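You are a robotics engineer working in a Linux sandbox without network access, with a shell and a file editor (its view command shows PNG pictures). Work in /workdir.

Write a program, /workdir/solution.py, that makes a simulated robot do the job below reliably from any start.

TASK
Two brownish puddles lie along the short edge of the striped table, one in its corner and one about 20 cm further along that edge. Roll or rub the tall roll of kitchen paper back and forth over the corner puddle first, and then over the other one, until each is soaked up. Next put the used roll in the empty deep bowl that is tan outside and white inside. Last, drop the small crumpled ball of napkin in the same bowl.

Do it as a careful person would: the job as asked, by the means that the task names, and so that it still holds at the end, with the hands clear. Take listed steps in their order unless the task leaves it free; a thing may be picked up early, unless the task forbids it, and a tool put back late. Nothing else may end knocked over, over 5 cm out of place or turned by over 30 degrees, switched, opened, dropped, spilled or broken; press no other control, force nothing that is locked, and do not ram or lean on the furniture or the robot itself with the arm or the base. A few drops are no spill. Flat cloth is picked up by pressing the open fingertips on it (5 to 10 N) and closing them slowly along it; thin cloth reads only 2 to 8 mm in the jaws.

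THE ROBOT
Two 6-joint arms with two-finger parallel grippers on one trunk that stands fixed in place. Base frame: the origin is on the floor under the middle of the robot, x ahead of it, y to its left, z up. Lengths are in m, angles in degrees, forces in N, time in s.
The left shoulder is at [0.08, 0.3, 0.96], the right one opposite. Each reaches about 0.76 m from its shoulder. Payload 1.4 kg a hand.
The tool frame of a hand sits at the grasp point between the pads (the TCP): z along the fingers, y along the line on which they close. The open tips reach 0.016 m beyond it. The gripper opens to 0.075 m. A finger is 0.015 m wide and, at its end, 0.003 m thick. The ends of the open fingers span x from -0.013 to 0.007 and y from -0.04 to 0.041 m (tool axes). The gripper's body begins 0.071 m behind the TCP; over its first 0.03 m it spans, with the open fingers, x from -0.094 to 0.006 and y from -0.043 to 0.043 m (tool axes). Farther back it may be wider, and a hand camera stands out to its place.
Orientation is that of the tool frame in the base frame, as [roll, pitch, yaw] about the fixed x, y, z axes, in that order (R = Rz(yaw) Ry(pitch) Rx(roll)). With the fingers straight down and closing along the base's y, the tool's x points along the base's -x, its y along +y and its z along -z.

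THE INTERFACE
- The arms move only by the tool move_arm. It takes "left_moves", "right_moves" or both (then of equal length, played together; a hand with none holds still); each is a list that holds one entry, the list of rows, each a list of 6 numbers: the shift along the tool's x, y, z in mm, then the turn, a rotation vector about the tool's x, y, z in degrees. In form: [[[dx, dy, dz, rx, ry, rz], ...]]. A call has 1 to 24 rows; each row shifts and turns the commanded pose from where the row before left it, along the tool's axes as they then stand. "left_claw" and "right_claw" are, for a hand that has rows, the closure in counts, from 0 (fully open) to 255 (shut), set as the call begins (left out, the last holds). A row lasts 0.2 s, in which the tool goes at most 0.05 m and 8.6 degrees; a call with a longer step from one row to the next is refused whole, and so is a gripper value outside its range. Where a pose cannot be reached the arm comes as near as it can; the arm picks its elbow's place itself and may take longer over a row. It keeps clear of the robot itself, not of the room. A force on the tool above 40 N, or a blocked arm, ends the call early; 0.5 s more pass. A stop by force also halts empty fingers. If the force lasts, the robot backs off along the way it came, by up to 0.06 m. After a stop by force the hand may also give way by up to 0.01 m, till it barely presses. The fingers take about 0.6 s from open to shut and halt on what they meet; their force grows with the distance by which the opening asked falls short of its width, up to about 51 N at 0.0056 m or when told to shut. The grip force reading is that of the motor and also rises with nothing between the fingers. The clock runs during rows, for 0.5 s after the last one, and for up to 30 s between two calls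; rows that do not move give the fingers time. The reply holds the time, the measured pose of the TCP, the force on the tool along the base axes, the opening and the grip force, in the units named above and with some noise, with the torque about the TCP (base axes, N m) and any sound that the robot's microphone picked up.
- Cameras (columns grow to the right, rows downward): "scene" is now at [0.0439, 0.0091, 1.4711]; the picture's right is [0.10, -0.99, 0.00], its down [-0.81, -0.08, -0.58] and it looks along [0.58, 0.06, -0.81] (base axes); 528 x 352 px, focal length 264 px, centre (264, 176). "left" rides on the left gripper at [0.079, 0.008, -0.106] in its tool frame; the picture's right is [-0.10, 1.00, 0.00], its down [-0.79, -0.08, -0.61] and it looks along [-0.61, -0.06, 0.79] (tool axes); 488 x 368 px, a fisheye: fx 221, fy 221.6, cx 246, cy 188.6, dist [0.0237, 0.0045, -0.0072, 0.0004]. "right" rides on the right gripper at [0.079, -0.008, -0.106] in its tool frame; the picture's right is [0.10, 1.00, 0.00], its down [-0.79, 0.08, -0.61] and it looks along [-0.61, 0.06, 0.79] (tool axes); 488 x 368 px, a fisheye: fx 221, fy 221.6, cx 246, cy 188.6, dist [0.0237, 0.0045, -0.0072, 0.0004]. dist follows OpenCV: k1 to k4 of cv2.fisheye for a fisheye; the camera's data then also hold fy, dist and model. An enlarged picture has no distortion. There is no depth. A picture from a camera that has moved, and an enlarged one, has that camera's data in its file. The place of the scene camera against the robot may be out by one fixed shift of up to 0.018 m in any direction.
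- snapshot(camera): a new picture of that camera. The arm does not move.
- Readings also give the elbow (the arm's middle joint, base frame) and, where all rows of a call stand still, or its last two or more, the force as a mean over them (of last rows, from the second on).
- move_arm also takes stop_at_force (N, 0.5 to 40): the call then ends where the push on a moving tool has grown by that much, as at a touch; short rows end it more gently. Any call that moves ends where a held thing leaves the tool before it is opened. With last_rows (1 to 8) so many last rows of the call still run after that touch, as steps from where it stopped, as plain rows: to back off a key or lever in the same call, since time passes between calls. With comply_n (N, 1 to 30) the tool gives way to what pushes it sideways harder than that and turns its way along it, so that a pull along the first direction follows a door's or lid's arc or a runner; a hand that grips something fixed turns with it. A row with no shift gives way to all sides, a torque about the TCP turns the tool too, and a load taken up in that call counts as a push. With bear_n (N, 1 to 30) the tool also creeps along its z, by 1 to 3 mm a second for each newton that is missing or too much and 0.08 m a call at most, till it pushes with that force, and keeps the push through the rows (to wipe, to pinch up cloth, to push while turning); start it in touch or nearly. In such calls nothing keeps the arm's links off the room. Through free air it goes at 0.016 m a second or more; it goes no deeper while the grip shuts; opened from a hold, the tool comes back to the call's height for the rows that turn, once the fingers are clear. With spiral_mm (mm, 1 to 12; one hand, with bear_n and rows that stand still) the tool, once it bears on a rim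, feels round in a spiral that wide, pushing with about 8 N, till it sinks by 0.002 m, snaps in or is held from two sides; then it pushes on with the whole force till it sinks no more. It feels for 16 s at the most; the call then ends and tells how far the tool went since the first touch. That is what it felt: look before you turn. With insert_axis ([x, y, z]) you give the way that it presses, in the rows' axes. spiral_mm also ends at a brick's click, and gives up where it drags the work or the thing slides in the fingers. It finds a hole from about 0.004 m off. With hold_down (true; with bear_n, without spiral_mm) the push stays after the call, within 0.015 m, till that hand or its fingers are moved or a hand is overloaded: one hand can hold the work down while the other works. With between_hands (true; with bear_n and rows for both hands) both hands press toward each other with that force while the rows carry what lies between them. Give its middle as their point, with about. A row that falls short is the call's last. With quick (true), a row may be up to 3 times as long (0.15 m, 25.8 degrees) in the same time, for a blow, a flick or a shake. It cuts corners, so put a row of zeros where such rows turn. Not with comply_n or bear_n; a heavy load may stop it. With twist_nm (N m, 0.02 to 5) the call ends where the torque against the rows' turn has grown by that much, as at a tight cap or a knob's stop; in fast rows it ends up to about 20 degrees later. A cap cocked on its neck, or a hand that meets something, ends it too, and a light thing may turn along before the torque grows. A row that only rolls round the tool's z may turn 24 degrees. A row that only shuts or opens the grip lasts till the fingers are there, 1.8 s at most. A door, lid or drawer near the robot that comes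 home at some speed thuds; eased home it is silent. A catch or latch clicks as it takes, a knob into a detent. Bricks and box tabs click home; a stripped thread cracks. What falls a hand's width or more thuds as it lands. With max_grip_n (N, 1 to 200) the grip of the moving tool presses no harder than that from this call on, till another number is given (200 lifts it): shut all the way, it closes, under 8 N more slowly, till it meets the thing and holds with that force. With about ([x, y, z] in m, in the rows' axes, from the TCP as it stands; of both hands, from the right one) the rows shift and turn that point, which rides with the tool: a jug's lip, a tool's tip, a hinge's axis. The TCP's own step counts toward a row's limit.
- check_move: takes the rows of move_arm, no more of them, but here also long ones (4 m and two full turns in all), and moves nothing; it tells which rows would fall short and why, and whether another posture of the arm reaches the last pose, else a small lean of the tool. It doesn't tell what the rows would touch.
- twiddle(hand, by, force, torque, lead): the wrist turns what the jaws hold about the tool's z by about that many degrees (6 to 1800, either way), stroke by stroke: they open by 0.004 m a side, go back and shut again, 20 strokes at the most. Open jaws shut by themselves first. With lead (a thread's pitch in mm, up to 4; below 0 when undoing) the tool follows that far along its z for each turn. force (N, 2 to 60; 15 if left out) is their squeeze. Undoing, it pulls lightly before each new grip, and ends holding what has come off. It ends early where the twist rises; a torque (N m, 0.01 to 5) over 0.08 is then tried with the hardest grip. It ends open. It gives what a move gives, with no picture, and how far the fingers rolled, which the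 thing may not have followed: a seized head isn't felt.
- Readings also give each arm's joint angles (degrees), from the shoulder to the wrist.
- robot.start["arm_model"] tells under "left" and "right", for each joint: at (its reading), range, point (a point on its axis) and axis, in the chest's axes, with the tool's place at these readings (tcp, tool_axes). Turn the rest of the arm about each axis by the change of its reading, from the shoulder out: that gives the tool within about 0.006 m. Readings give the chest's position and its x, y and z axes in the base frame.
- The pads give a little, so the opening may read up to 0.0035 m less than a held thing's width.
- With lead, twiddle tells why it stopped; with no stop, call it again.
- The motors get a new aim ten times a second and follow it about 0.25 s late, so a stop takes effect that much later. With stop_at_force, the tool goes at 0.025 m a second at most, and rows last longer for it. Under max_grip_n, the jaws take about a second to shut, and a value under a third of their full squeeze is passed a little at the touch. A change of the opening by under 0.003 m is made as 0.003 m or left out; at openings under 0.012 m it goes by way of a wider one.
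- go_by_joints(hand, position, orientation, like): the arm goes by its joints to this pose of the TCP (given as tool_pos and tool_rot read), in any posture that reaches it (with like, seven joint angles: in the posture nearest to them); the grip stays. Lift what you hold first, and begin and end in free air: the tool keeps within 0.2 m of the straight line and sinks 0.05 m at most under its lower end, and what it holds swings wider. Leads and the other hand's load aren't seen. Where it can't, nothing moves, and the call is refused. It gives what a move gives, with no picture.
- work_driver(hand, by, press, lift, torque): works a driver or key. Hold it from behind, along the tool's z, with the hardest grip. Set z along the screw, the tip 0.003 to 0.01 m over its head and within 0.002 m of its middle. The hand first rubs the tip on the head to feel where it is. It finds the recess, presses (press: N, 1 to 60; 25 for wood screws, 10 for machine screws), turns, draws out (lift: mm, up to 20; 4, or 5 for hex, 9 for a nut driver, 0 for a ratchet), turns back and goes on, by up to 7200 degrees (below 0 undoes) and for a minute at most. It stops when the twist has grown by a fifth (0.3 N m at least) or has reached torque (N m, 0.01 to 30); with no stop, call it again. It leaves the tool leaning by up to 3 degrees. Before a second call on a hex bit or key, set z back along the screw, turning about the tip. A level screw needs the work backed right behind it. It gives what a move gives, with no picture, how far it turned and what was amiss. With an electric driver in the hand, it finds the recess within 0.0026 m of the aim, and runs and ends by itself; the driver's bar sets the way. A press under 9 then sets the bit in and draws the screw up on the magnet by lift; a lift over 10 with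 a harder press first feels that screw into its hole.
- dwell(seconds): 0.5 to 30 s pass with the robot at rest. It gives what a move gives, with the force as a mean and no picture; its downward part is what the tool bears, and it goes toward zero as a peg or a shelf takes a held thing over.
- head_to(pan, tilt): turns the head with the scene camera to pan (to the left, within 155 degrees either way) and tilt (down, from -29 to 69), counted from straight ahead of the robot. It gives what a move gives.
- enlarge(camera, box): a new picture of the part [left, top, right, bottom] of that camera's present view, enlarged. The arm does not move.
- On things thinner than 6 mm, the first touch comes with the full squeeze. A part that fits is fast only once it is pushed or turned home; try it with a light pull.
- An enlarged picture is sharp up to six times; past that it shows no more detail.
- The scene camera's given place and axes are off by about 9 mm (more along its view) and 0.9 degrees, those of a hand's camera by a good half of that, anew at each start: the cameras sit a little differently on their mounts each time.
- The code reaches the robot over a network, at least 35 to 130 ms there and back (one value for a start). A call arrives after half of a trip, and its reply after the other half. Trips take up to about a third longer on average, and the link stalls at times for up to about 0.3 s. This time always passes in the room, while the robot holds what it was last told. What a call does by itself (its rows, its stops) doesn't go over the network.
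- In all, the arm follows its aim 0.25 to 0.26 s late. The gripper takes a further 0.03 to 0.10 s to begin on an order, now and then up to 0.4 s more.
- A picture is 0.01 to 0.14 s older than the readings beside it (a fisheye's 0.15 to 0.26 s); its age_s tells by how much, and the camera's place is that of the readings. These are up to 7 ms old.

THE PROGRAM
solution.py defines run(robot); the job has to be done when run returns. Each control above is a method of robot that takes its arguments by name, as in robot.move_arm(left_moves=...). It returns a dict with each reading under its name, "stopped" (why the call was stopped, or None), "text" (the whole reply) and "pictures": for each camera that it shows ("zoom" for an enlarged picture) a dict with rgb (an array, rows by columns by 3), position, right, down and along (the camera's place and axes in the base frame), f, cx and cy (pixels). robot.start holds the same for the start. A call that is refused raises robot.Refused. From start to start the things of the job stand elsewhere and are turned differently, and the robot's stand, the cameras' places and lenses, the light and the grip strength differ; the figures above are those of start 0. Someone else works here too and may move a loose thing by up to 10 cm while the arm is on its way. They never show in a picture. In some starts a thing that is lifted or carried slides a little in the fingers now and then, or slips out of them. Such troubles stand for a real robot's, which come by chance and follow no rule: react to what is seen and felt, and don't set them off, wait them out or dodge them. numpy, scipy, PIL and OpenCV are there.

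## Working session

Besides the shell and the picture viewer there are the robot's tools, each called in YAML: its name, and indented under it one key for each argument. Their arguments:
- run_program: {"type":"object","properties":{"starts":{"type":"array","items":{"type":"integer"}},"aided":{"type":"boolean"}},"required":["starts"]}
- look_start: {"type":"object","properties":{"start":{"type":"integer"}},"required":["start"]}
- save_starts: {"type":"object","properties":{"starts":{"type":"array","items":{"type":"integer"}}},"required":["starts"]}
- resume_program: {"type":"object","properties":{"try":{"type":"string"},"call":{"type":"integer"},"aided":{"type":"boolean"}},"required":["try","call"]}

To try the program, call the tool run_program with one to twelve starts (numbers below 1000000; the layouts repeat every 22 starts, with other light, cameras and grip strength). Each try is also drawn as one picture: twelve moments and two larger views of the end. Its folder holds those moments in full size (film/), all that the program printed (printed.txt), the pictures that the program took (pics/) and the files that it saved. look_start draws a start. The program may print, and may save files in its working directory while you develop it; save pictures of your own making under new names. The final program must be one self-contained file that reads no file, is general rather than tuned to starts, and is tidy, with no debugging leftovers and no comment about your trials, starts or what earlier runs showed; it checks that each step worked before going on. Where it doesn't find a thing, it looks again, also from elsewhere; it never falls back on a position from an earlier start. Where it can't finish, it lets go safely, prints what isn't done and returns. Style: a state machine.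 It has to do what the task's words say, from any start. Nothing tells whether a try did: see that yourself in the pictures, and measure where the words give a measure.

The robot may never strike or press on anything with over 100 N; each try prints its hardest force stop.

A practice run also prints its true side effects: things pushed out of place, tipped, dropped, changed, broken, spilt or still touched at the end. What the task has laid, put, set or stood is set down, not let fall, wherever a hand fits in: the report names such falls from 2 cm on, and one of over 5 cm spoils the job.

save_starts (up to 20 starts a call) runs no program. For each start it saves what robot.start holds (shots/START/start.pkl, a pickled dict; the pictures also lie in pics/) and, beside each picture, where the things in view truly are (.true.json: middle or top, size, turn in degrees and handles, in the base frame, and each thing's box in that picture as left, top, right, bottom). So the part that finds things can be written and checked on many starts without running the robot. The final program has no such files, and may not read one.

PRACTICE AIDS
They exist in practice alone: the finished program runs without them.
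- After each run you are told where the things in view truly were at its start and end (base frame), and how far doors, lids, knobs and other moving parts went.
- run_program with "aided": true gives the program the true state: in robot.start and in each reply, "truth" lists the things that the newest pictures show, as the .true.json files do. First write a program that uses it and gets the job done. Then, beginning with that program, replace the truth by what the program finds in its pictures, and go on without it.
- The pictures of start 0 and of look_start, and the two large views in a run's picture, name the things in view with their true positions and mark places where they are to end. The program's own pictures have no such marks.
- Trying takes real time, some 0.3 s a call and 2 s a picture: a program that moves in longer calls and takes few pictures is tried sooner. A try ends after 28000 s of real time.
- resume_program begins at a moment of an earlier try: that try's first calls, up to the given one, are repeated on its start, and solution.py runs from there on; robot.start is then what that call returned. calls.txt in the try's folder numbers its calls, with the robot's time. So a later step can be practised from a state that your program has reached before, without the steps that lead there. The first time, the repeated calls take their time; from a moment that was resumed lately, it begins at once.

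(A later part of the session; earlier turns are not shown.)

```bash
cd /workdir; cat src/job.py
```

```text
WORK_LOW, WORK_HIGH = np.array([0.32, -0.4]), np.array([0.92, 0.44])
HEAD_POSES = ((8, 48), (0, 54), (16, 42))


def block(low, high, top):
    return grid([low[0], high[0]], [low[1], high[1]], [TABLE_Z, TABLE_Z + top])


def about(point, reach, top=0.0):
    return block(point[:2] - reach, point[:2] + reach, top)


def box_about(view, points):
    """The part of a picture, of the picture's own shape, that holds these points."""
    size = np.array(view.rgb.shape[1::-1], float)
    pixels = np.clip(view.project(points), 0, size)
    part = size * np.clip((np.ptp(pixels, axis=0) / size).max(), 1 / 6, 1)
    corner = np.clip((pixels.min(0) + pixels.max(0) - part) / 2, 0, size - part)
    return [int(round(value)) for value in (*corner, *(corner + part))]


def in_sight(view, centres, solids):
    """At which of these places a view would show the whole ball."""
    return mean_at(view, 1 - covered(view, solids), centres, 1.2 * NAPKIN_RADIUS * STAR) > 0.95


def tracks_over(spots):
    """A few short tracks that together pass over these spots."""
    tracks = []
    while len(spots) > 8 and len(tracks) < 5:
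        sample = spots[::1 + len(spots) // 300]
        crowds = np.linalg.norm(sample[:, None] - spots, axis=-1) < 0.022
        crowd = crowds[np.argmax(crowds.sum(1))]
        tracks.append((spots[crowd].mean(0), 0.016))
        spots = spots[~crowd]
    return tracks


class Eyes:
    """Enlarged pictures of places on the table."""

    def __init__(self, robot, arm):
        self.robot, self.arm = robot, arm
        self.shift, self.turns, self.whole = np.zeros(3), 0, None

    def turn_head(self):
        pan, tilt = HEAD_POSES[self.turns % len(HEAD_POSES)]
        self.turns += 1
        self.robot.head_to(pan=pan, tilt=tilt)
        self.whole = View(self.robot.snapshot(camera="scene")["pictures"]["scene"])

    def scene(self, points):
        box = box_about(self.whole, points - self.shift)
        view = View(self.robot.enlarge(camera="scene", box=box)["pictures"]["zoom"])
        view.origin += self.shift
        return view

    def hand(self, whole, points):
        reply = self.robot.enlarge(camera=self.arm.side, box=box_about(whole, points))
        return self.arm.view_of(reply["pictures"]["zoom"])


class State(Enum):
    """The job's states; each is handled by the method of its name."""

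    START = "start"
    SURVEY = "survey"
    CALIBRATE = "calibrate_cameras"
    TAKE_ROLL = "take_roll"
    LAY_ROLL = "lay_roll"
    REGRIP = "regrip"
    RUB = "rub_puddle"
    CHECK_PUDDLE = "check_puddle"
    RAKE = "rake_napkin"
    STOW_ROLL = "stow_roll"
    TAKE_NAPKIN = "take_napkin"
    DROP_NAPKIN = "drop_napkin"
    DONE = "done"
    GIVE_UP = "give_up"


MOST_VISITS = {State.SURVEY: 36, State.TAKE_ROLL: 24, State.REGRIP: 16, State.RUB: 16, State.CHECK_PUDDLE: 12,
               State.RAKE: 20, State.STOW_ROLL: 10}
SIDE_ON = -40  # the hand's turn at which the scene camera sees the held roll from the side


class Job(Handling):
    """The state machine."""

    def __init__(self, robot):
        super().__init__(robot)
        self.eyes = Eyes(robot, self.arm)
        self.calibrated = False
        self.soaked, self.passes, self.leftovers = 0, 0, None
        self.stow_tries = 0
        self.napkin_near = self.roll_stowed = self.napkin_dropped = False

    def run(self):
        state, visits = State.START, Counter()
        while state not in (State.DONE, State.GIVE_UP):
            visits[state] += 1
            print(state.name, round(self.arm.reply['time_s']))  # DEBUG
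            try:
                state = getattr(self, state.value)() if visits[state] <= MOST_VISITS.get(state, 7) else State.GIVE_UP
            except (Blocked, Lost, self.arm.robot.Refused) as trouble:
                print('TROUBLE', repr(trouble), self.arm.position, self.arm.reply['text'][:150].replace('\n', ' '))  # DEBUG
                state = self.recover(trouble)
        self.finish()

    def next_step(self):
        """The state that takes up the first thing not yet done."""
        if self.roll_stowed:
            return State.DONE if self.napkin_dropped else State.TAKE_NAPKIN
        if not self.hold:
            return State.SURVEY
        if not self.firm:
            return State.REGRIP
        if self.soaked < 2:
            return State.RUB
        return State.STOW_ROLL if self.napkin_near else State.RAKE

    def recover(self, trouble):
        """Frees the hand upward after a move that ended early or a thing that slipped away."""
        try:
            self.arm.resume()
            if isinstance(trouble, Lost) or not self.hold:
                self.open_hand()
            self.rise(np.clip(TABLE_Z + 0.3 - self.arm.position[2], 0, 0.08))
        except (Blocked, Lost, self.arm.robot.Refused) as again:
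            print('TROUBLE again', repr(again))  # DEBUG
            self.hold = self.hold if self.arm.gap > self.arm.least_gap else None
        return self.next_step()

    def finish(self):
        """Sets down what is still held, draws the hand clear and tells what isn't done."""
        try:
            if self.hold:
                self.regrip()
            self.open_hand()
            self.travel(*PARKED)
        except (Blocked, Lost, self.arm.robot.Refused):
            print("The hand could not be drawn clear.")
        steps = {"the corner puddle is not soaked up": self.soaked > 0,
                 "the second puddle is not soaked up": self.soaked > 1,
                 "the roll is not in the bowl": self.roll_stowed,
                 "the napkin is not in the bowl": self.napkin_dropped}
        for step, done in steps.items():
            if not done:
                print("Not done:", step)

    def solids(self):
        """The bowl and the roll, to tell what they hide."""
        roll = self.held if self.hold else self.roll
        return [bowl_solid(self.bowl)] + ([roll.points()] if roll else [])

    def see_roll(self, guess):
        """The roll that stands or lies near a guess, as the scene camera sees it closely, or None."""
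        view, standing = self.eyes.scene(guess.points(0.032)), guess.axis[2] == 1
        roll, fit = fit_roll(view, guess, guess.centre, 0.015, 0.7 if standing else 6)
        self.roll_sighting = view, roll
        centre = view.at_height(roll.centre, TABLE_Z + (HALF_ROLL if standing else ROLL_RADIUS))
        print('  see roll', centre, roll.axis, round(fit, 2), 'err', terr(self, 'kitchen roll', centre)); keep('roll', view, self, guess, guess.centre, 0.015, 0.7 if standing else 6)  # DEBUG
        return Roll(centre, UP if standing else unit(flat(roll.axis))) if fit > 0.2 else None

    def see_hold(self):
        """Sees from the side whether the roll has swung in the fingers, and then how deep it sits."""
        arm, held = self.arm, self.held
        view = self.eyes.scene(held.points(0.04))
        roll, fit = fit_roll(view, held, arm.position, 0.005, 8)
        axis = unit(np.cross(np.cross(roll.axis, roll.centre - view.origin), arm.axes[:, 1])) @ arm.axes
        swing = np.degrees(np.arcsin(np.cross(self.hold.axis, axis * np.sign(axis @ self.hold.axis))[1]))
        print('  see hold', round(swing, 1), round(fit, 2)); keep('side', view, self, held, arm.position, 0.005, 8)  # DEBUG
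        if fit > 0.15 and abs(swing) > 4:
            self.hold = self.hold.carried_to(np.zeros(3), turn([0, swing, 0]))
        return self.check_hold()

    def see_bowl(self):
        """Finds the bowl anew, past the hand and what it holds; returns how far it has moved, or None."""
        view = self.eyes.scene(about(self.bowl, 0.21, BOWL_HEIGHT))
        bowl, fit = find_bowl(view, self.bowl[:2] - 0.13, self.bowl[:2] + 0.13, self.arm.solids() + self.solids()[1:])
        print('  see bowl', bowl, round(fit, 2), 'err', terr(self, 'enamel bowl', bowl)); keep('bowl', view, self)  # DEBUG
        if fit < 0.55:
            return None
        moved, self.bowl = np.linalg.norm(bowl - self.bowl), bowl
        return moved

    def see_roll_in_bowl(self):
        view = self.eyes.scene(about(self.bowl, 0.14, ROLL_LENGTH))
        roll, fit = find_roll_in_bowl(view, self.bowl)
        self.roll_sighting = view, roll
        print('  roll in bowl', roll.centre, roll.axis, round(fit, 2), 'err', terr(self, 'kitchen roll', roll.centre)); keep('stowed', view, self)  # DEBUG
        return Roll(roll.centre, roll.axis, self.roll.flap if self.roll else roll.flap) if fit > 0.9 else None

    def see_roll_on_table(self, view):
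        """The roll that stands, or else lies, on the table, or None."""
        guess, fit = find_standing_roll(view, WORK_LOW, WORK_HIGH)
        print('  standing', guess.centre, round(fit, 2))  # DEBUG
        roll = self.see_roll(guess) if fit > 0.7 else None
        if roll or self.puddles is None:
            return roll
        view = self.eyes.scene(block(*self.clear_part(), 0.07))
        guess, fit = find_lying_roll(view, *self.clear_part(), [bowl_solid(self.bowl)])
        print('  lying', guess.centre, guess.axis, round(fit, 2), 'err', terr(self, 'kitchen roll', guess.centre)); keep('lying', view, self)  # DEBUG
        return self.see_roll(guess) if fit > 0.4 else None

    def clear_part(self):
        return self.puddles[0][:2] + CLEAR_LOW + 0.015, self.puddles[0][:2] + CLEAR_HIGH - 0.015

    def napkin_places(self, step):
        centres = places(*self.clear_part(), step, [TABLE_Z + 0.02])
        return centres[np.linalg.norm(flat(self.bowl)[:2] - centres[:, :2], axis=1) > BOWL_FOOT_RADIUS + NAPKIN_RADIUS]

    def spot_napkin(self, view, enlarge, solids):
        """The ball's place, first picked in a wide view and then borne out in an enlarged one, or None."""
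        centres = self.napkin_places(0.005)
        centres = centres[view.shows(view.project(centres), 6)]
        for _ in range(2):
            if len(centres) < 100:
                break
            guess, fit = find_napkin(view, centres, solids)
            print('  napkin?', guess, round(fit, 2), 'err', terr(self, 'crumpled napkin', guess)); keep('nap', view, self, solids, centres)  # DEBUG
            if fit < 0.3:
                break
            close = enlarge(about(guess, 0.1))
            ball, fit = find_napkin(close, guess + grid(*[np.arange(-0.03, 0.031, 0.002)] * 2, [0]), solids)
            print('  napkin!', ball, round(fit, 2), 'err', terr(self, 'crumpled napkin', ball)); keep('napz', close, self, solids, guess)  # DEBUG
            if fit > 0.55:
                return ball
            centres = centres[np.linalg.norm(centres - guess, axis=1) > 0.04]
        return None

    def napkin_by_hand(self):
        view = self.arm.look()
        return self.spot_napkin(view, lambda points: self.eyes.hand(view, points), self.solids())

    def stand_aside(self):
        """Takes the arm out of the scene camera's way, a held roll staying over the table."""
        self.travel(*(self.upright_over(self.puddles[0], 0.05, SIDE_ON) if self.hold else PARKED))

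    def plan_lookout(self, centres, weights):
        """The hand's pose from which its camera best shows these weighted places, and which of them it shows."""
        arm, plans = self.arm, []
        spots = places(*self.clear_part(), 0.05, [TABLE_Z + 0.26])
        for spot, (aside, pitch) in product(spots, grid([-40, -20, 0, 20, 40], [44, 58])):
            axes = tool_frame(arm.heading(spot) + aside, pitch)
            if arm.spare(spot, axes) < 0.005 or self.clearance(spot, axes) < 0.04:
                continue
            view = arm.camera.carried_to(spot, axes)
            roll = self.hold.carried_to(spot, axes) if self.hold else self.roll
            shown = in_sight(view, centres, [bowl_solid(self.bowl), roll.points(0.015),
                                             spot + finger_outline()[0] @ axes.T])
            plans.append((weights @ (shown / np.linalg.norm(centres - view.origin, axis=1) ** 2), (spot, axes), shown))
        return best_of(plans)

    def locate_napkin(self, lookouts=3):
        """Looks for the ball with the scene camera, then with the hand's from some lookouts; True if it is found."""
        last, self.napkin = self.napkin, None
        self.see_bowl()
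        view, solids = self.eyes.scene(block(*self.clear_part(), 0.05)), self.solids() + self.arm.solids()
        self.napkin = self.spot_napkin(view, self.eyes.scene, solids)
        centres = self.napkin_places(0.02)
        weights = np.where(in_sight(view, centres, self.solids()), 1.0, 30.0)
        if last is not None:
            weights[np.linalg.norm(centres - last, axis=1) < 0.04] += 100
        for _ in range(lookouts):
            if self.napkin is not None:
                break
            pose, shown = self.plan_lookout(centres, weights)
            print('  lookout', pose[0], pose[1][:, 2], shown.sum(), (weights > 1).sum(), (shown & (weights > 1)).sum())  # DEBUG
            self.travel(*pose)
            self.napkin = self.napkin_by_hand()
            weights[shown] *= 0.02
        return self.napkin is not None

    def start(self):
        arm = self.arm
        arm.find_camera()
        self.eyes.turn_head()
        arm.move(flat(arm.position) + UP * (TABLE_Z + 0.19), tool_frame(0, 55))
        return State.SURVEY

    def survey(self):
        """From a parked arm, finds the bowl, the roll, the puddles and, if it shows, the napkin."""
        self.travel(*PARKED, step=0.035)
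        view = self.eyes.scene(block(WORK_LOW, WORK_HIGH, ROLL_LENGTH))
        bowl, fit = find_bowl(view, WORK_LOW, WORK_HIGH)
        print('  bowl', bowl, round(fit, 2), 'err', terr(self, 'enamel bowl', bowl, True)); keep('survey', view, self)  # DEBUG
        if fit < 0.55:
            return self.look_again()
        self.bowl = bowl
        self.roll = self.see_roll_in_bowl() if self.soaked else None
        self.roll_stowed = self.roll is not None and self.soaked == 2 and self.napkin_near
        self.roll = self.roll or self.see_roll_on_table(view)
        if self.roll is None:
            return self.look_again()
        if not self.calibrated:
            return State.CALIBRATE
        if self.puddles is None:
            puddles, fit = find_puddles(view, WORK_LOW - 0.06, WORK_HIGH, self.solids())
            print('  puddles', puddles, round(fit, 2), 'rel', [((p - ttrue(self, 'enamel bowl'))[:2] * 1000).round() for p in puddles])  # DEBUG
            if fit < 0.4:
                return self.look_again()
            self.puddles = puddles
        if self.roll_stowed:
            return self.next_step()
        ball = self.spot_napkin(view, self.eyes.scene, self.solids())
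        self.napkin = self.napkin if ball is None else ball
        return State.TAKE_ROLL

    def look_again(self):
        self.eyes.turn_head()
        return State.SURVEY

    def calibrate_cameras(self):
        """Takes the scene camera's height from the bowl's size, and its place from the roll as the hand sees it."""
        view = self.eyes.scene(about(self.bowl, 0.14, BOWL_HEIGHT))
        bowl, _ = find_bowl(view, self.bowl[:2] - 0.04, self.bowl[:2] + 0.04, depth=0.015)
        self.eyes.shift[2] += TABLE_Z - bowl[2]
        before = self.see_roll(self.roll)
        if before and self.study_roll():
            self.travel(*PARKED, step=0.035)
            after = self.see_roll(before)
            if after and np.linalg.norm(after.centre - before.centre) < 0.01:
                self.eyes.shift += self.roll.centre - (before.centre + after.centre) / 2
                print('  shift', self.eyes.shift * 1000, 'cal', round(self.arm.bend, 1), round(self.arm.twist, 1))  # DEBUG
                self.calibrated = True
        return State.SURVEY

    def take_roll(self):
        roll, plan = self.roll, self.plan_grip()
        if plan is None:
            return self.look_again()
        if not self.grasp_roll(*plan):
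            return State.SURVEY
        self.lift_roll(0.05 + BOWL_HEIGHT * (np.linalg.norm(flat(roll.centre - self.bowl)) < BOWL_RADIUS))
        if abs(self.hold_pitch) > 42:
            return State.LAY_ROLL
        return self.next_step() if roll.axis[2] == 1 else State.REGRIP

    def lay_roll(self):
        """Lays a fallen roll, which could only be taken the wrong way round, where it can be taken rightly."""
        self.travel(*self.plan_laying(), step=0.015)
        self.sink(0.08)
        self.let_roll_go()
        return State.SURVEY

    def free_place(self):
        """A dry place well inside the table where the roll can stand and be taken again at its best pitch."""
        corner, plans = self.puddles[0], []
        for place in corner + grid(np.arange(0.06, 0.17, 0.01), np.arange(-0.16, -0.02, 0.01), [0]):
            pose = place + UP * (ROLL_LENGTH + 0.03), tool_frame(self.arm.heading(place), GRIP_PITCH)
            room = [min(np.linalg.norm(place - puddle) for puddle in self.puddles) - 0.085, self.arm.spare(*pose),
                    np.linalg.norm(place - self.bowl) - 0.18, corner[1] - place[1] - 0.03]
            if self.napkin is not None:
                room.append(np.linalg.norm(flat(place - self.napkin)) - 0.08)
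            plans.append((min(room), place))
        return best_of(plans)[0]

    def regrip(self):
        """Stands the roll on the table within easy reach, to take it anew."""
        place = self.free_place()
        self.travel(*self.upright_over(place, 0.05, SIDE_ON))
        self.see_hold()
        if not self.touch_down(place, SIDE_ON):
            return State.REGRIP
        self.let_roll_go()
        return State.SURVEY

    def rub_puddle(self):
        puddle = self.puddles[self.soaked]
        ahead = 0.027 * level_way(self.arm.heading(puddle))
        tracks = [(puddle, 0.028), (puddle + ahead, 0.022), (puddle - ahead, 0.022)]
        if not self.rub(tracks if self.leftovers is None else tracks_over(self.leftovers)):
            return self.next_step()
        self.passes += 1
        return State.CHECK_PUDDLE

    def check_puddle(self):
        """Looks at the rubbed place from over the other one, where the roll neither hides nor shades it."""
        puddle = self.puddles[self.soaked]
        self.see_bowl()
        self.travel(*self.upright_over(self.off_bowl(self.puddles[1 - self.soaked]), 0.05))
        view = self.eyes.scene(about(puddle, 0.11))
        self.leftovers, seen = wet_spots(view, puddle, self.solids() + self.arm.solids())
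        print('  wet', len(self.leftovers), round(seen, 2), [((t[0]-puddle)[:2]*1000).round() for t in tracks_over(self.leftovers)]); keep('wet', view, self, puddle)  # DEBUG
        if len(self.leftovers) <= (25 if self.passes < 3 else 250):
            self.soaked, self.passes, self.leftovers = self.soaked + 1, 0, None
        return self.next_step()

    def rake_napkin(self):
        """While the roll is at hand, draws the ball to where the fingers can take it."""
        self.stand_aside()
        if not self.see_hold():
            return State.REGRIP
        plan = self.locate_napkin() and self.plan_pinch(self.napkin)[0] < 0.008 and self.plan_rake()
        if plan:
            self.rake(*plan)
        self.napkin_near = not plan
        return self.next_step()

    def stow_roll(self):
        """Sets the roll down in the bowl."""
        self.travel(*self.stow_pose(0.17))
        moved = self.see_bowl()
        if moved is None:
            self.stand_aside()
            self.see_bowl()
        if moved is None or moved > 0.015 or not self.check_hold():
            return self.next_step()
        self.stow_tries += 1
        if not self.lower_into_bowl(0.022 if self.stow_tries == 1 else 0.045):
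            return State.REGRIP
        self.let_roll_go()
        return State.SURVEY

    def take_napkin(self):
        self.stand_aside()
        if not self.locate_napkin():
            self.eyes.turn_head()
            return State.TAKE_NAPKIN
        for _ in range(3):
            margin, point, axes = self.plan_pinch(self.napkin)
            print('  pinch', round(margin, 3), point, axes[:, 2])  # DEBUG
            if margin < -0.004:
                self.napkin_near = self.roll_stowed = False
                return State.SURVEY
            self.travel(point + 0.085 * UP, axes)
            ball = self.napkin_by_hand()
            if ball is None:
                return State.TAKE_NAPKIN
            moved, self.napkin = np.linalg.norm(ball - self.napkin), ball
            if moved < 0.025:
                break
        return State.DROP_NAPKIN if self.pinch_napkin() else State.TAKE_NAPKIN

    def drop_napkin(self):
        """Lets the ball fall into the bowl beside the roll, and makes sure that it lies there."""
        around = about(self.bowl, 0.12, BOWL_HEIGHT)
        before = self.eyes.scene(around)
        for _ in range(3):
            pose = self.drop_pose()
            self.travel(*pose)
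            self.arm.trim(pose[0], 0.003)
            if (self.see_bowl() or 0) < 0.02:
                break
        print('  drop', self.arm.position - self.bowl); tr(self.arm, 'crumpled napkin')  # DEBUG
        self.open_hand()
        self.rise(0.04)
        self.travel(*PARKED)
        after = self.eyes.scene(around)
        print('  crinkled', newly_crinkled(before, after, self.bowl), 'nap at', ttrue(self, 'crumpled napkin', True) - self.bowl); keep('before', before, self); keep('after', after, self)  # DEBUG
        self.napkin_dropped = newly_crinkled(before, after, self.bowl) > 0.25 or not self.locate_napkin(1)
        return self.next_step()


def run(robot):
    Job(robot).run()
```

```bash
cd /workdir; cat src/rollfit.py src/find.py src/napkin.py
```

```text
def contrast(a, b):
    difference = a - b
    return np.sqrt(dot(difference, difference)) / (np.maximum(a, b) @ np.full(3, 1 / 3, np.float32) + 25)


def body_outline(eye):
    """A roll's edges as seen from eye (in the roll's frame, z along it).

    Returns points, outward directions, and where plain paper lies for some way inside the edge."""
    distance = np.maximum(np.hypot(eye[..., 0], eye[..., 1]), 1.05 * ROLL_RADIUS)
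    facing, graze = np.arctan2(eye[..., 1], eye[..., 0]), np.arccos(ROLL_RADIUS / distance)
    along = np.array([0.08, 0.25, 0.42, 0.58, 0.72, 0.82, 0.87, 0.91, 0.95])
    along = np.r_[-along, along] * HALF_ROLL
    steps = np.linspace(-0.93, 0.93, 14)
    points, outward, plain = [], [], []
    for sign in (-1, 1):
        angle = facing + sign * graze + 0 * along
        normal = np.stack([np.cos(angle), np.sin(angle), 0 * angle], -1)
        points.append(ROLL_RADIUS * normal + along[:, None] * UP)
        outward.append(normal)
        plain.append(np.ones(angle.shape, bool))
    for sign in (-1, 1):
        face_shown = sign * eye[..., 2] > HALF_ROLL
        angle = facing + np.where(face_shown, np.pi + steps * (np.pi - graze), steps * graze)
        normal = np.stack([np.cos(angle), np.sin(angle), 0 * angle], -1)
        rim = (ROLL_RADIUS - 0.001) * normal + sign * UP * HALF_ROLL
        square = unit(np.cross(np.cross(UP, normal), rim - eye))
        points.append(rim)
        outward.append(square * np.sign(dot(square, normal + sign * UP))[..., None])
        plain.append(np.broadcast_to(~face_shown, angle.shape))
    return np.concatenate(points, 1), np.concatenate(outward, 1), np.concatenate(plain, 1)


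def core_outline(eye):
    """The edge of the core's opening on the end nearer to eye: points, directions into it, and whether it shows."""
    angle = np.arctan2(eye[..., 1], eye[..., 0]) + np.arange(10) * np.pi / 5
    normal = np.stack([np.cos(angle), np.sin(angle), 0 * angle], -1)
    rim = CORE_RADIUS * normal + np.sign(eye[..., 2:]) * UP * HALF_ROLL
    square = unit(np.cross(np.cross(UP, normal), rim - eye))
    slant = (np.abs(eye[..., 2]) - HALF_ROLL) / np.linalg.norm(rim - eye, axis=-1)
    return rim, -square * np.sign(dot(square, normal))[..., None], slant > 0.3


def flap_outline(eye):
    """The free edges of the roll's loose sheet, as body_outline gives those of the roll."""
    ends = [[FLAP_OUT, FLAP_WIDTH * y, 0.004 + z * FLAP_LENGTH / 2] for z in (-1, 1) for y in (0.3, 0.5, 0.7, 0.88)]
    points = np.array(ends + [[FLAP_OUT, FLAP_WIDTH, 0.004 + z * FLAP_LENGTH / 2] for z in np.linspace(-0.9, 0.9, 8)])
    outward = np.array([[0, 0, -1.0]] * 4 + [[0, 0, 1.0]] * 4 + [[0, 1.0, 0]] * 8)
    square = unit(np.cross(np.cross(outward, [1.0, 0, 0]), points - eye))
    return points + 0 * eye, square * np.sign(dot(square, outward) + 1e-9)[..., None]


def beside_body(eye, points):
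    """How far the lines of sight to these points pass from the roll's body."""
    rays = points - eye
    level = np.maximum(dot(rays[..., :2], rays[..., :2]), 1e-9)
    share = -dot(eye[..., :2], rays[..., :2]) / level
    nearest = eye + rays * share[..., None]
    aside = np.hypot(nearest[..., 0], nearest[..., 1])
    chord = np.sqrt(np.maximum(ROLL_RADIUS ** 2 - aside ** 2, 0) / level)
    over = np.abs(nearest[..., 2]) - chord * np.abs(rays[..., 2]) - HALF_ROLL
    return np.maximum(aside - ROLL_RADIUS, over * np.sqrt(level / dot(rays, rays)))


def roll_outline(origin, centres, frames):
    """Edges of rolls with their loose sheets: points, outward directions, which show, which border plain paper."""
    eye = np.einsum("ni,nij->nj", origin - centres, frames)[:, None]
    body, body_out, plain = body_outline(eye)
    rays = body - eye
    with np.errstate(divide="ignore", invalid="ignore"):
        crossing = eye + rays * ((FLAP_OUT - eye[..., :1]) / rays[..., :1])
    body_free = ~((np.abs(crossing[..., 1] - FLAP_WIDTH / 2) < FLAP_WIDTH / 2 + 0.008)
                  & (np.abs(crossing[..., 2] - 0.004) < FLAP_LENGTH / 2 + 0.002))
    flap, flap_out = flap_outline(eye)
    flap_free = beside_body(eye, flap) > 0.003
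    core, core_out, core_free = core_outline(eye)
    back = frames.transpose(0, 2, 1)
    return (centres[:, None] + np.concatenate([body, flap, core], 1) @ back,
            np.concatenate([body_out, flap_out, core_out], 1) @ back,
            np.concatenate([body_free, flap_free, core_free], 1),
            np.concatenate([plain, np.ones_like(flap_free), np.zeros_like(core_free)], 1))


def paper_map(view):
    """From 0 to 1: how much each pixel looks like plain paper."""
    rgb = view.smooth + 8
    top, low = rgb.max(2), rgb.min(2)
    pale = np.clip((top - 45) / 25, 0, 1) * np.clip((0.55 - (top - low) / top) / 0.12, 0, 1)
    return (pale * np.clip((rgb[..., 0] / rgb[..., 2] - 0.85) / 0.1, 0, 1)).astype(np.float32)


def roll_edges(view, paper, centres, frames, reach):
    """For each edge point of each roll: how well the picture bears it out, and whether it counts."""
    points, outward, free, plain = roll_outline(view.origin, centres, frames)
    pixels, out = view.outline(points, outward)
    outside, inside, deep, deeper = (view.colours(pixels + k * out) for k in (reach, -reach, -reach - 3, -2 * reach - 5))
    is_paper = view.colours(pixels - (reach + 1) * out, paper)
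    edge = saturate(contrast(inside, outside), 0.25) * is_paper - np.where(plain, saturate(contrast(deep, deeper), 0.25), 0.1)
    return edge + 0.15 * (is_paper - 1) - 0.05, free & view.shows(pixels)


def search(score, size, rounds=9, count=1000, seed=0):
    """Cross-entropy search over parameters that are standard normal beforehand."""
    random = np.random.default_rng(seed)
    samples = random.normal(size=(6 * count, size))
    for step in range(rounds):
        values = score(samples, step / (rounds - 1))
        elite = samples[np.argsort(-values)[:40]]
        spread = np.linalg.cholesky(np.cov(elite.T) + 1e-6 * np.eye(size))
        samples = np.repeat(elite, count // 40, 0)
        samples = np.vstack([elite, samples + 0.6 * random.normal(size=samples.shape) @ spread.T])
    return elite[0]


def fit_roll(view, guess, pivot, spread, tilt):
    """The roll near a guess (spread in m, tilt in degrees about pivot), and how well it fits."""
    paper, centre, axis = paper_map(view), guess.centre, guess.axis
    first, second = across(axis)
    lever = (centre - pivot) @ axis

    def poses(x):
        axes = unit(axis + np.radians(tilt) * (x[:, 3:4] * first + x[:, 4:5] * second))
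        side = x[:, 5:6] * first + x[:, 6:7] * second
        side = unit(side - axes * dot(axes, side)[:, None])
        return centre + spread * x[:, :3] + lever * (axes - axis), np.stack([side, np.cross(axes, side), axes], -1)

    def score(x, progress):
        x[:, 5:] = unit(x[:, 5:])
        edges, counted = roll_edges(view, paper, *poses(x), reach=4.0 - 2.7 * progress)
        return (edges * counted).sum(1) / 60 - 0.005 * dot(x[:, :5], x[:, :5])

    centres, frames = poses(search(score, 7)[None])
    edges, counted = roll_edges(view, paper, centres, frames, 1.5)
    fit_roll.last = centres, frames  # DEBUG
    return Roll(centres[0], frames[0, :, 2], guess.flap), float((edges * counted).sum() / max(counted.sum(), 25))


def likeness(view, points):
    """A picture's logarithm, how far each pixel's hue is from that at these points, and how steeply it changes."""
    log = np.log(view.smooth + 10)
    hue = log - log.mean(2, keepdims=True)
    own = np.median(view.colours(view.project(points), hue), 0)
    slope = np.hypot(cv2.Sobel(log, -1, 1, 0), cv2.Sobel(log, -1, 0, 1)).mean(2) / 8
    return log, np.linalg.norm(hue - own, axis=2), slope


def flap_scores(view, roll):
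    """Ways in which the roll's flap may stick out, and how well a picture bears out each."""
    frames = np.column_stack([*across(roll.axis), roll.axis]) @ turn(np.outer(np.arange(360), UP))
    eye = ((view.origin - roll.centre) @ frames)[:, None]
    log, off_hue, slope = likeness(view, roll.along(0.07, 30))
    plain = ramp(off_hue, 0.16, 0.08) * ramp(slope, 0.05, 0.02)
    sheet = grid([FLAP_OUT], np.linspace(0.1, 1, 10) * FLAP_WIDTH, np.linspace(-0.065, 0.07, 24)) + 0 * eye
    points = roll.centre + sheet @ frames.transpose(0, 2, 1)
    pixels, apart = view.project(points), beside_body(eye, sheet)
    shown = view.shows(pixels)
    facing = np.abs(unit(sheet - eye)[..., 0])
    face = ((2 * view.colours(pixels, plain) - 1) * (apart > 0.003) * facing * shown).sum(1) / (shown.sum(1) + 20)

    points, pixels, shown, apart = (part[:, -24:] for part in (points, pixels, shown, apart))
    out = unit(view.project(points + 1e-3 * roll.axis) - pixels)[..., ::-1] * [1.5, -1.5]
    step = view.colours(pixels + out, log) - view.colours(pixels - out, log)
    in_front = shown & (apart < -0.004) & (dot(sheet[:, -24:, :2], eye[..., :2]) > ROLL_RADIUS ** 2)
    shading = np.abs((step.mean(2) * in_front).sum(1)) / (in_front.sum(1) + 1)
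    inside = np.maximum(view.colours(pixels + 3 * out, plain), view.colours(pixels - 3 * out, plain))
    border = (saturate(np.linalg.norm(step, axis=2), 0.25) * inside - 0.3) * (apart > 0.003) * shown
    edge = ((saturate(shading, 0.1) - 0.45) * in_front.sum(1) + 0.6 * border.sum(1)) / (shown.sum(1) + 2)
    return frames @ unit([FLAP_OUT, FLAP_WIDTH, 0]), maximum_filter1d(face + edge, 13, mode="wrap")


def find_flap(sightings):
    """The way in which the flap sticks out, from pictures, each with the roll as it fits that one."""
    ways, scores = zip(*(flap_scores(view, roll) for view, roll in sightings))
    score = np.mean(scores, 0)
    return ways[-1][np.argmax(sum(gaussian_filter1d(score, width, mode="wrap") / width for width in (4, 30)))]


def rim_shift(view, hold):
    """How far the held roll's end lies beyond its place, along its axis (all in the tool frame)."""
    angles, shifts = np.radians(np.linspace(-35, 35, 9)), np.arange(-0.04, 0.02, 0.0005)
    arc = np.outer(ROLL_RADIUS * np.cos(angles), np.cross([0, 1, 0], hold.axis)) * -1 + np.outer(np.sin(angles), [0, 0.026, 0])
    points = hold.end + arc + shifts[:, None, None] * hold.axis
    _, off_hue, slope = likeness(view, points[:30].reshape(-1, 3))
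    pixels = view.project(points)
    paper = ramp(view.colours(pixels, off_hue), 0.22, 0.1).mean(1)
    edge = np.minimum(np.median(view.colours(pixels, slope), 1), 0.15)
    return shifts[np.argmax(np.cumsum(paper - 0.6) + 60 * edge)]


def places(low, high, step, heights=(TABLE_Z,)):
    return grid(np.arange(low[0], high[0], step), np.arange(low[1], high[1], step), heights)


def mean_at(view, image, centres, offsets, weight=None, least=1.0):
    """The weighted mean of an image over a pattern of points about each of many places.

    Where less than the least share of the pattern has weight, the mean falls toward 0."""
    pixels = view.project((centres[:, None] + offsets).astype(np.float32))
    weights = view.shows(pixels) * (1.0 if weight is None else view.colours(pixels, weight))
    return (view.colours(pixels, image) * weights).mean(1) / np.maximum(weights.mean(1), least)


def covered(view, solids):
    """An image that is 1 where convex things, each given by points, stand in the picture."""
    mask = np.zeros(view.rgb.shape[:2], np.uint8)
    for points in solids:
        ahead = points[(points - view.origin) @ view.axes[:, 2] > 0.02]
        if len(ahead) > 2:
            cv2.fillConvexPoly(mask, cv2.convexHull(np.clip(view.project(ahead), -9999, 9999).astype(np.int32)), 1)
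    return mask.astype(np.float32)


def bowl_solid(bowl):
    return flat(bowl) + np.vstack([ring([BOWL_FOOT_RADIUS + 0.005], 24, TABLE_Z),
                                   ring([BOWL_RADIUS + 0.005], 24, TABLE_Z + BOWL_HEIGHT)])


def find_bowl(view, low, high, solids=(), depth=0.0):
    """The bowl that is tan outside and white inside: the middle of its foot, and how well it fits.

    Given a depth, the size of its rim may move it by about that much along the line of sight."""
    red, green, blue = np.moveaxis(view.smooth + 8, 2, 0)
    white = ramp(np.maximum(red, green) / blue, 1.42, 1.25) * ramp(blue / red, 1.4, 1.25) * ramp(green, 40, 60)
    tan = ramp(red / green, 1.2, 1.32) * ramp(green / blue, 1.1, 1.3)
    facing = unit(flat(view.origin) - flat((np.array(low) + high) / 2))
    wall = np.array([turn([0, 0, angle]) @ facing * (BOWL_FOOT_RADIUS + 0.24 * z) + z * UP
                     for angle in (-40, -20, 0, 20, 40) for z in (0.02, 0.04, 0.06)])
    free, light, feet = 1 - covered(view, solids), np.log(blue), places(low, high, 0.008)
    fits = (mean_at(view, white, feet, ring([BOWL_RADIUS - 0.014], 40, BOWL_HEIGHT), free, 0.4)
            - mean_at(view, white, feet, ring([BOWL_RADIUS + 0.014], 40, BOWL_HEIGHT), free, 0.4)
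            + mean_at(view, white, feet, ring([0.03, 0.06], 8, BOWL_HEIGHT), free, 0.3)
            + mean_at(view, tan, feet, wall, free, 0.3)) / 3
    foot = feet[np.argmax(fits)]
    ways = np.array([[0.006, 0, 0], [0, 0.006, 0], depth * unit(foot + UP * BOWL_HEIGHT - view.origin)])

    def score(x, progress):
        inner, outer = (view.project((foot + x @ ways)[:, None] + ring([BOWL_LIP_RADIUS + reach], 48, BOWL_HEIGHT))
                        for reach in np.array([-1, 1]) * (0.004 - 0.003 * progress))
        edge = np.tanh(2 * (view.colours(inner, light) - view.colours(outer, light)))
        return (edge * view.colours(inner, free) * view.shows(inner)).mean(1) - 0.002 * dot(x, x)

    return foot + search(score, 3, count=400) @ ways, float(fits.max())


def find_standing_roll(view, low, high):
    """The likeliest upright roll, and how well it fits: a pale ring about a dark core, over a pale body."""
    paper, light = paper_map(view), np.log(view.smooth[..., 1] + 10)
    centres = places(low, high, 0.005, [STANDING[2]])
    body = np.vstack([ring([0.022], 4, z) for z in (-0.07, -0.035, 0, 0.035)])
    top, core = ring([0.025], 12, HALF_ROLL), ring([0.006], 4, HALF_ROLL)
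    hole = mean_at(view, light, centres, top) - mean_at(view, light, centres, core)
    score = mean_at(view, paper, centres, top) * mean_at(view, paper, centres, body) * np.minimum(hole, 1.5)
    return Roll(centres[np.argmax(score)], UP), float(score.max())


def find_lying_roll(view, low, high, solids):
    """The likeliest roll that lies on the table, and how well it fits: a long patch of plain paper."""
    light = np.log(view.smooth[..., 2] + 10)
    slope = np.hypot(cv2.Sobel(light, -1, 1, 0), cv2.Sobel(light, -1, 0, 1)) / 8
    plain = paper_map(view) * ramp(slope, 0.06, 0.025) * (1 - covered(view, solids))
    centres, found = places(low, high, 0.008, [TABLE_Z + ROLL_RADIUS]), []
    patch = grid(np.linspace(-0.085, 0.085, 9), np.linspace(-0.02, 0.02, 5), [0])
    for yaw in range(0, 180, 9):
        score = mean_at(view, plain, centres, patch @ turn([0, 0, -yaw]))
        found.append((score.max(), centres[score >= score.max() - 0.02].mean(0), level_way(yaw)))
    fit, centre, axis = max(found, key=lambda entry: entry[0])
    return Roll(centre, axis), float(fit)


class Chart:
    """A picture redrawn as a map of the table, rows along the stripes' length."""

    def __init__(self, view, low, high, step, solids=(), z=TABLE_Z):
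        xs, ys = np.arange(low[0], high[0], step), np.arange(low[1], high[1], step)
        self.step, self.points = step, grid(xs, ys, [z]).reshape(len(xs), len(ys), 3)
        pixels = view.project(self.points)
        self.log = np.log(view.colours(pixels) + 5)
        self.seen = view.shows(pixels) & (view.colours(pixels, covered(view, solids)) < 0.5)
        red, green, blue = np.moveaxis(self.log, 2, 0)
        self.brown = red - green + 0.17 * (blue - green) + 0.07 * red

    def disc(self, outer, inner=0.0):
        count = int(outer / self.step)
        distance = np.hypot(*np.mgrid[-count:count + 1, -count:count + 1]) * self.step
        return ((distance <= outer) & (distance >= inner)).astype(np.float32)

    def mean(self, image, weight, kernel):
        """The weighted mean of an image under a kernel, and the share of the kernel that had weight."""
        total, share = (cv2.filter2D(part.astype(np.float32), -1, kernel / kernel.sum(), borderType=cv2.BORDER_CONSTANT)
                        for part in (image * weight, weight))
        return total / np.maximum(share, 1e-3), share

    def bright(self):
        """Where the map shows the pale stripes, wet or dry, and not the navy ones or their red seams."""
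        red, green, blue = np.moveaxis(self.log, 2, 0)
        pale = (green - blue > 0.04) & (green > np.quantile(green, 0.8) - 1.35)
        return self.seen & (cv2.erode(pale.astype(np.uint8), np.ones((1, int(0.007 / self.step) | 1))) > 0)


def find_puddles(view, low, high, solids):
    """The two puddles, the corner one first, and how well the weaker one shows."""
    chart = Chart(view, low, high, 0.002, solids)
    bright = chart.bright()
    dry = np.median(chart.brown[bright])
    wet = ramp(chart.brown - dry, 0.04, 0.09)
    inner, shown = chart.mean(wet, bright, chart.disc(0.044))
    rim = chart.disc(0.07, 0.05)
    outer, around = chart.mean(wet, bright, rim)
    score = (inner - 1.5 * outer) * ramp(shown, 0.2, 0.45) * ramp(around, 0.2, 0.4)
    first = np.unravel_index(np.argmax(score), score.shape)
    apart = np.abs(chart.points - chart.points[first])
    beside = score * (apart[..., 0] < 0.05) * (np.abs(apart[..., 1] - 0.2) < 0.06)
    second = np.unravel_index(np.argmax(beside), score.shape)
    return sorted([chart.points[first], chart.points[second]], key=lambda point: -point[1]), float(beside[second])


def wet_spots(view, puddle, solids):
    """Points 1 mm apart that are still wet about a puddle's place, and the share of that place in view."""
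    chart = Chart(view, puddle[:2] - 0.085, puddle[:2] + 0.085, 0.001, solids)
    near = np.linalg.norm(chart.points - puddle, axis=-1) < 0.068
    bright, green = chart.bright(), chart.log[..., 1]
    dry = np.quantile(chart.brown[bright], 0.4) if bright.any() else 0.0
    navy = np.median(chart.log[..., 2] - chart.log[..., 0], axis=0) > 0.1
    dulled = navy & (chart.log[..., 2] < np.median(chart.log[..., 2], axis=0) - 0.4)
    wet = chart.seen & near & (bright & (chart.brown > dry + 0.075) | dulled)
    wet = cv2.morphologyEx(wet.astype(np.uint8), cv2.MORPH_OPEN, np.ones((4, 4))) > 0
    wet_spots.last = chart, wet  # DEBUG
    return chart.points[wet], chart.seen[near].mean()


def find_roll_in_bowl(view, bowl):
    """The roll that stands or leans in the bowl, found by its upper end, and how well it fits."""
    ways, leans, feet = grid(np.arange(0, 360, 6), np.arange(0, 51, 2), [-0.015, 0, 0.015, 0.03, 0.045]).T
    level = np.column_stack([np.cos(np.radians(ways)), np.sin(np.radians(ways)), 0 * ways])
    sine, cosine = np.sin(np.radians(leans))[:, None], np.cos(np.radians(leans))[:, None]
    axes = level * sine + UP * cosine
    tops = bowl - level * feet[:, None] + UP * (0.005 + ROLL_RADIUS * sine) + axes * ROLL_LENGTH
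    faces = np.stack(across(axes), 1)
    light = np.log(view.smooth[..., 1] + 10)
    end, core = (ring(radii, 12)[:, :2] @ faces for radii in ([0.021, 0.029], [0.005, 0.011]))
    hole = mean_at(view, light, tops, end) - mean_at(view, light, tops, core)
    score = mean_at(view, paper_map(view), tops, end) * np.minimum(hole, 2) * (dot(view.origin - tops, axes) > 0)
    best = np.argmax(score)
    return Roll(tops[best] - axes[best] * HALF_ROLL, axes[best]), float(score[best])


def newly_crinkled(before, after, bowl):
    """How strongly a ball-sized patch of crinkles shows in the bowl that wasn't there before."""
    size = np.linalg.norm(after.project(bowl + [0, NAPKIN_RADIUS, 0]) - after.project(bowl))
    inside = covered(after, [bowl + ring([BOWL_RADIUS - 0.012], 24, BOWL_HEIGHT)])

    def crinkles(view):
        light = np.log(cv2.GaussianBlur(view.rgb[..., 1], (0, 0), size / 20) + 10)
        slope = np.hypot(cv2.Sobel(light, -1, 1, 0), cv2.Sobel(light, -1, 0, 1)) / 8 * size
        return cv2.GaussianBlur(ramp(slope, 0.3, 0.9) * inside, (0, 0), 0.4 * size)

    return float((crinkles(after) - crinkles(before)).max())


def find_napkin(view, centres, solids):
    """The likeliest of these places for the crumpled ball, and how well it fits.

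    The ball has the hue of the white stripes, is crinkled, and breaks the coloured stripes."""
    middle = centres.mean(0)
    face = np.array(across(unit(middle - view.origin))) * NAPKIN_RADIUS
    size = np.linalg.norm(view.project(middle + face[0]) - view.project(middle))
    height, width = view.rgb.shape[:2]
    pixels = grid(np.arange(height), np.arange(width))[:, ::-1].reshape(height, width, 2).astype(np.float32)
    log = np.log(cv2.GaussianBlur(view.rgb, (0, 0), max(size / 20, 0.8)) + 10)
    red, green, blue = np.moveaxis(log, 2, 0)
    hue, free = 2 * green - red - blue, 1 - covered(view, solids)

    cloth = view.project(centres[::3, None] + ring([0.03, 0.06], 6)).reshape(-1, 2)
    cloth = cloth[view.shows(cloth) & (view.colours(cloth, free) > 0.5)]
    if len(cloth) < 50:
        return middle, 0.0
    blues = view.colours(cloth, blue)
    white = cloth[blues >= np.quantile(blues, 0.92)]
    hue, green = (image - np.median(view.colours(white, image)) for image in (hue, green))
    paper = ramp(np.abs(hue + 0.015), 0.1, 0.05) * ramp(green, -1.25, -0.85)

    ground = view.on_level(pixels, TABLE_Z).astype(np.float32)
    farther = [view.project(ground + [reach, 0, 0]) for reach in (-0.11, -0.08, -0.055, 0.055, 0.08, 0.11)]
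    weights = [view.colours(at, free) * view.shows(at) for at in farther]
    usual = sum(w * view.colours(at, paper) for w, at in zip(weights, farther)) / np.maximum(sum(weights), 1e-3)
    coloured = ramp(usual, 0.6, 0.3) * (sum(weights) > 0.5)
    along = unit(farther[3] - farther[2] + 1e-6) * max(size / 12, 1)
    crinkle = ramp(np.abs(view.colours(pixels + along, log) - view.colours(pixels - along, log)).mean(2), 0.02, 0.1)
    crinkle = cv2.GaussianBlur(crinkle, (0, 0), size / 8)
    inner, outer = ring([0.25, 0.55, 0.85], 12)[:, :2] @ face, ring([1.25, 1.55], 20)[:, :2] @ face
    breaks = (mean_at(view, paper, centres, inner, free * coloured, 0.25)
              - mean_at(view, paper, centres, outer, free * coloured, 0.25))
    score = (np.maximum(breaks, 0) * mean_at(view, paper, centres, inner, free, 0.6)
             * ramp(mean_at(view, crinkle, centres, inner, free, 0.6), 0.05, 0.45))
    find_napkin.maps = paper, crinkle, paper*coloured  # DEBUG
    best = centres[np.argmax(score)]
    near = (score >= 0.85 * score.max()) & (np.linalg.norm(centres - best, axis=1) < 0.02)
    return centres[near].mean(0), float(score.max())
```

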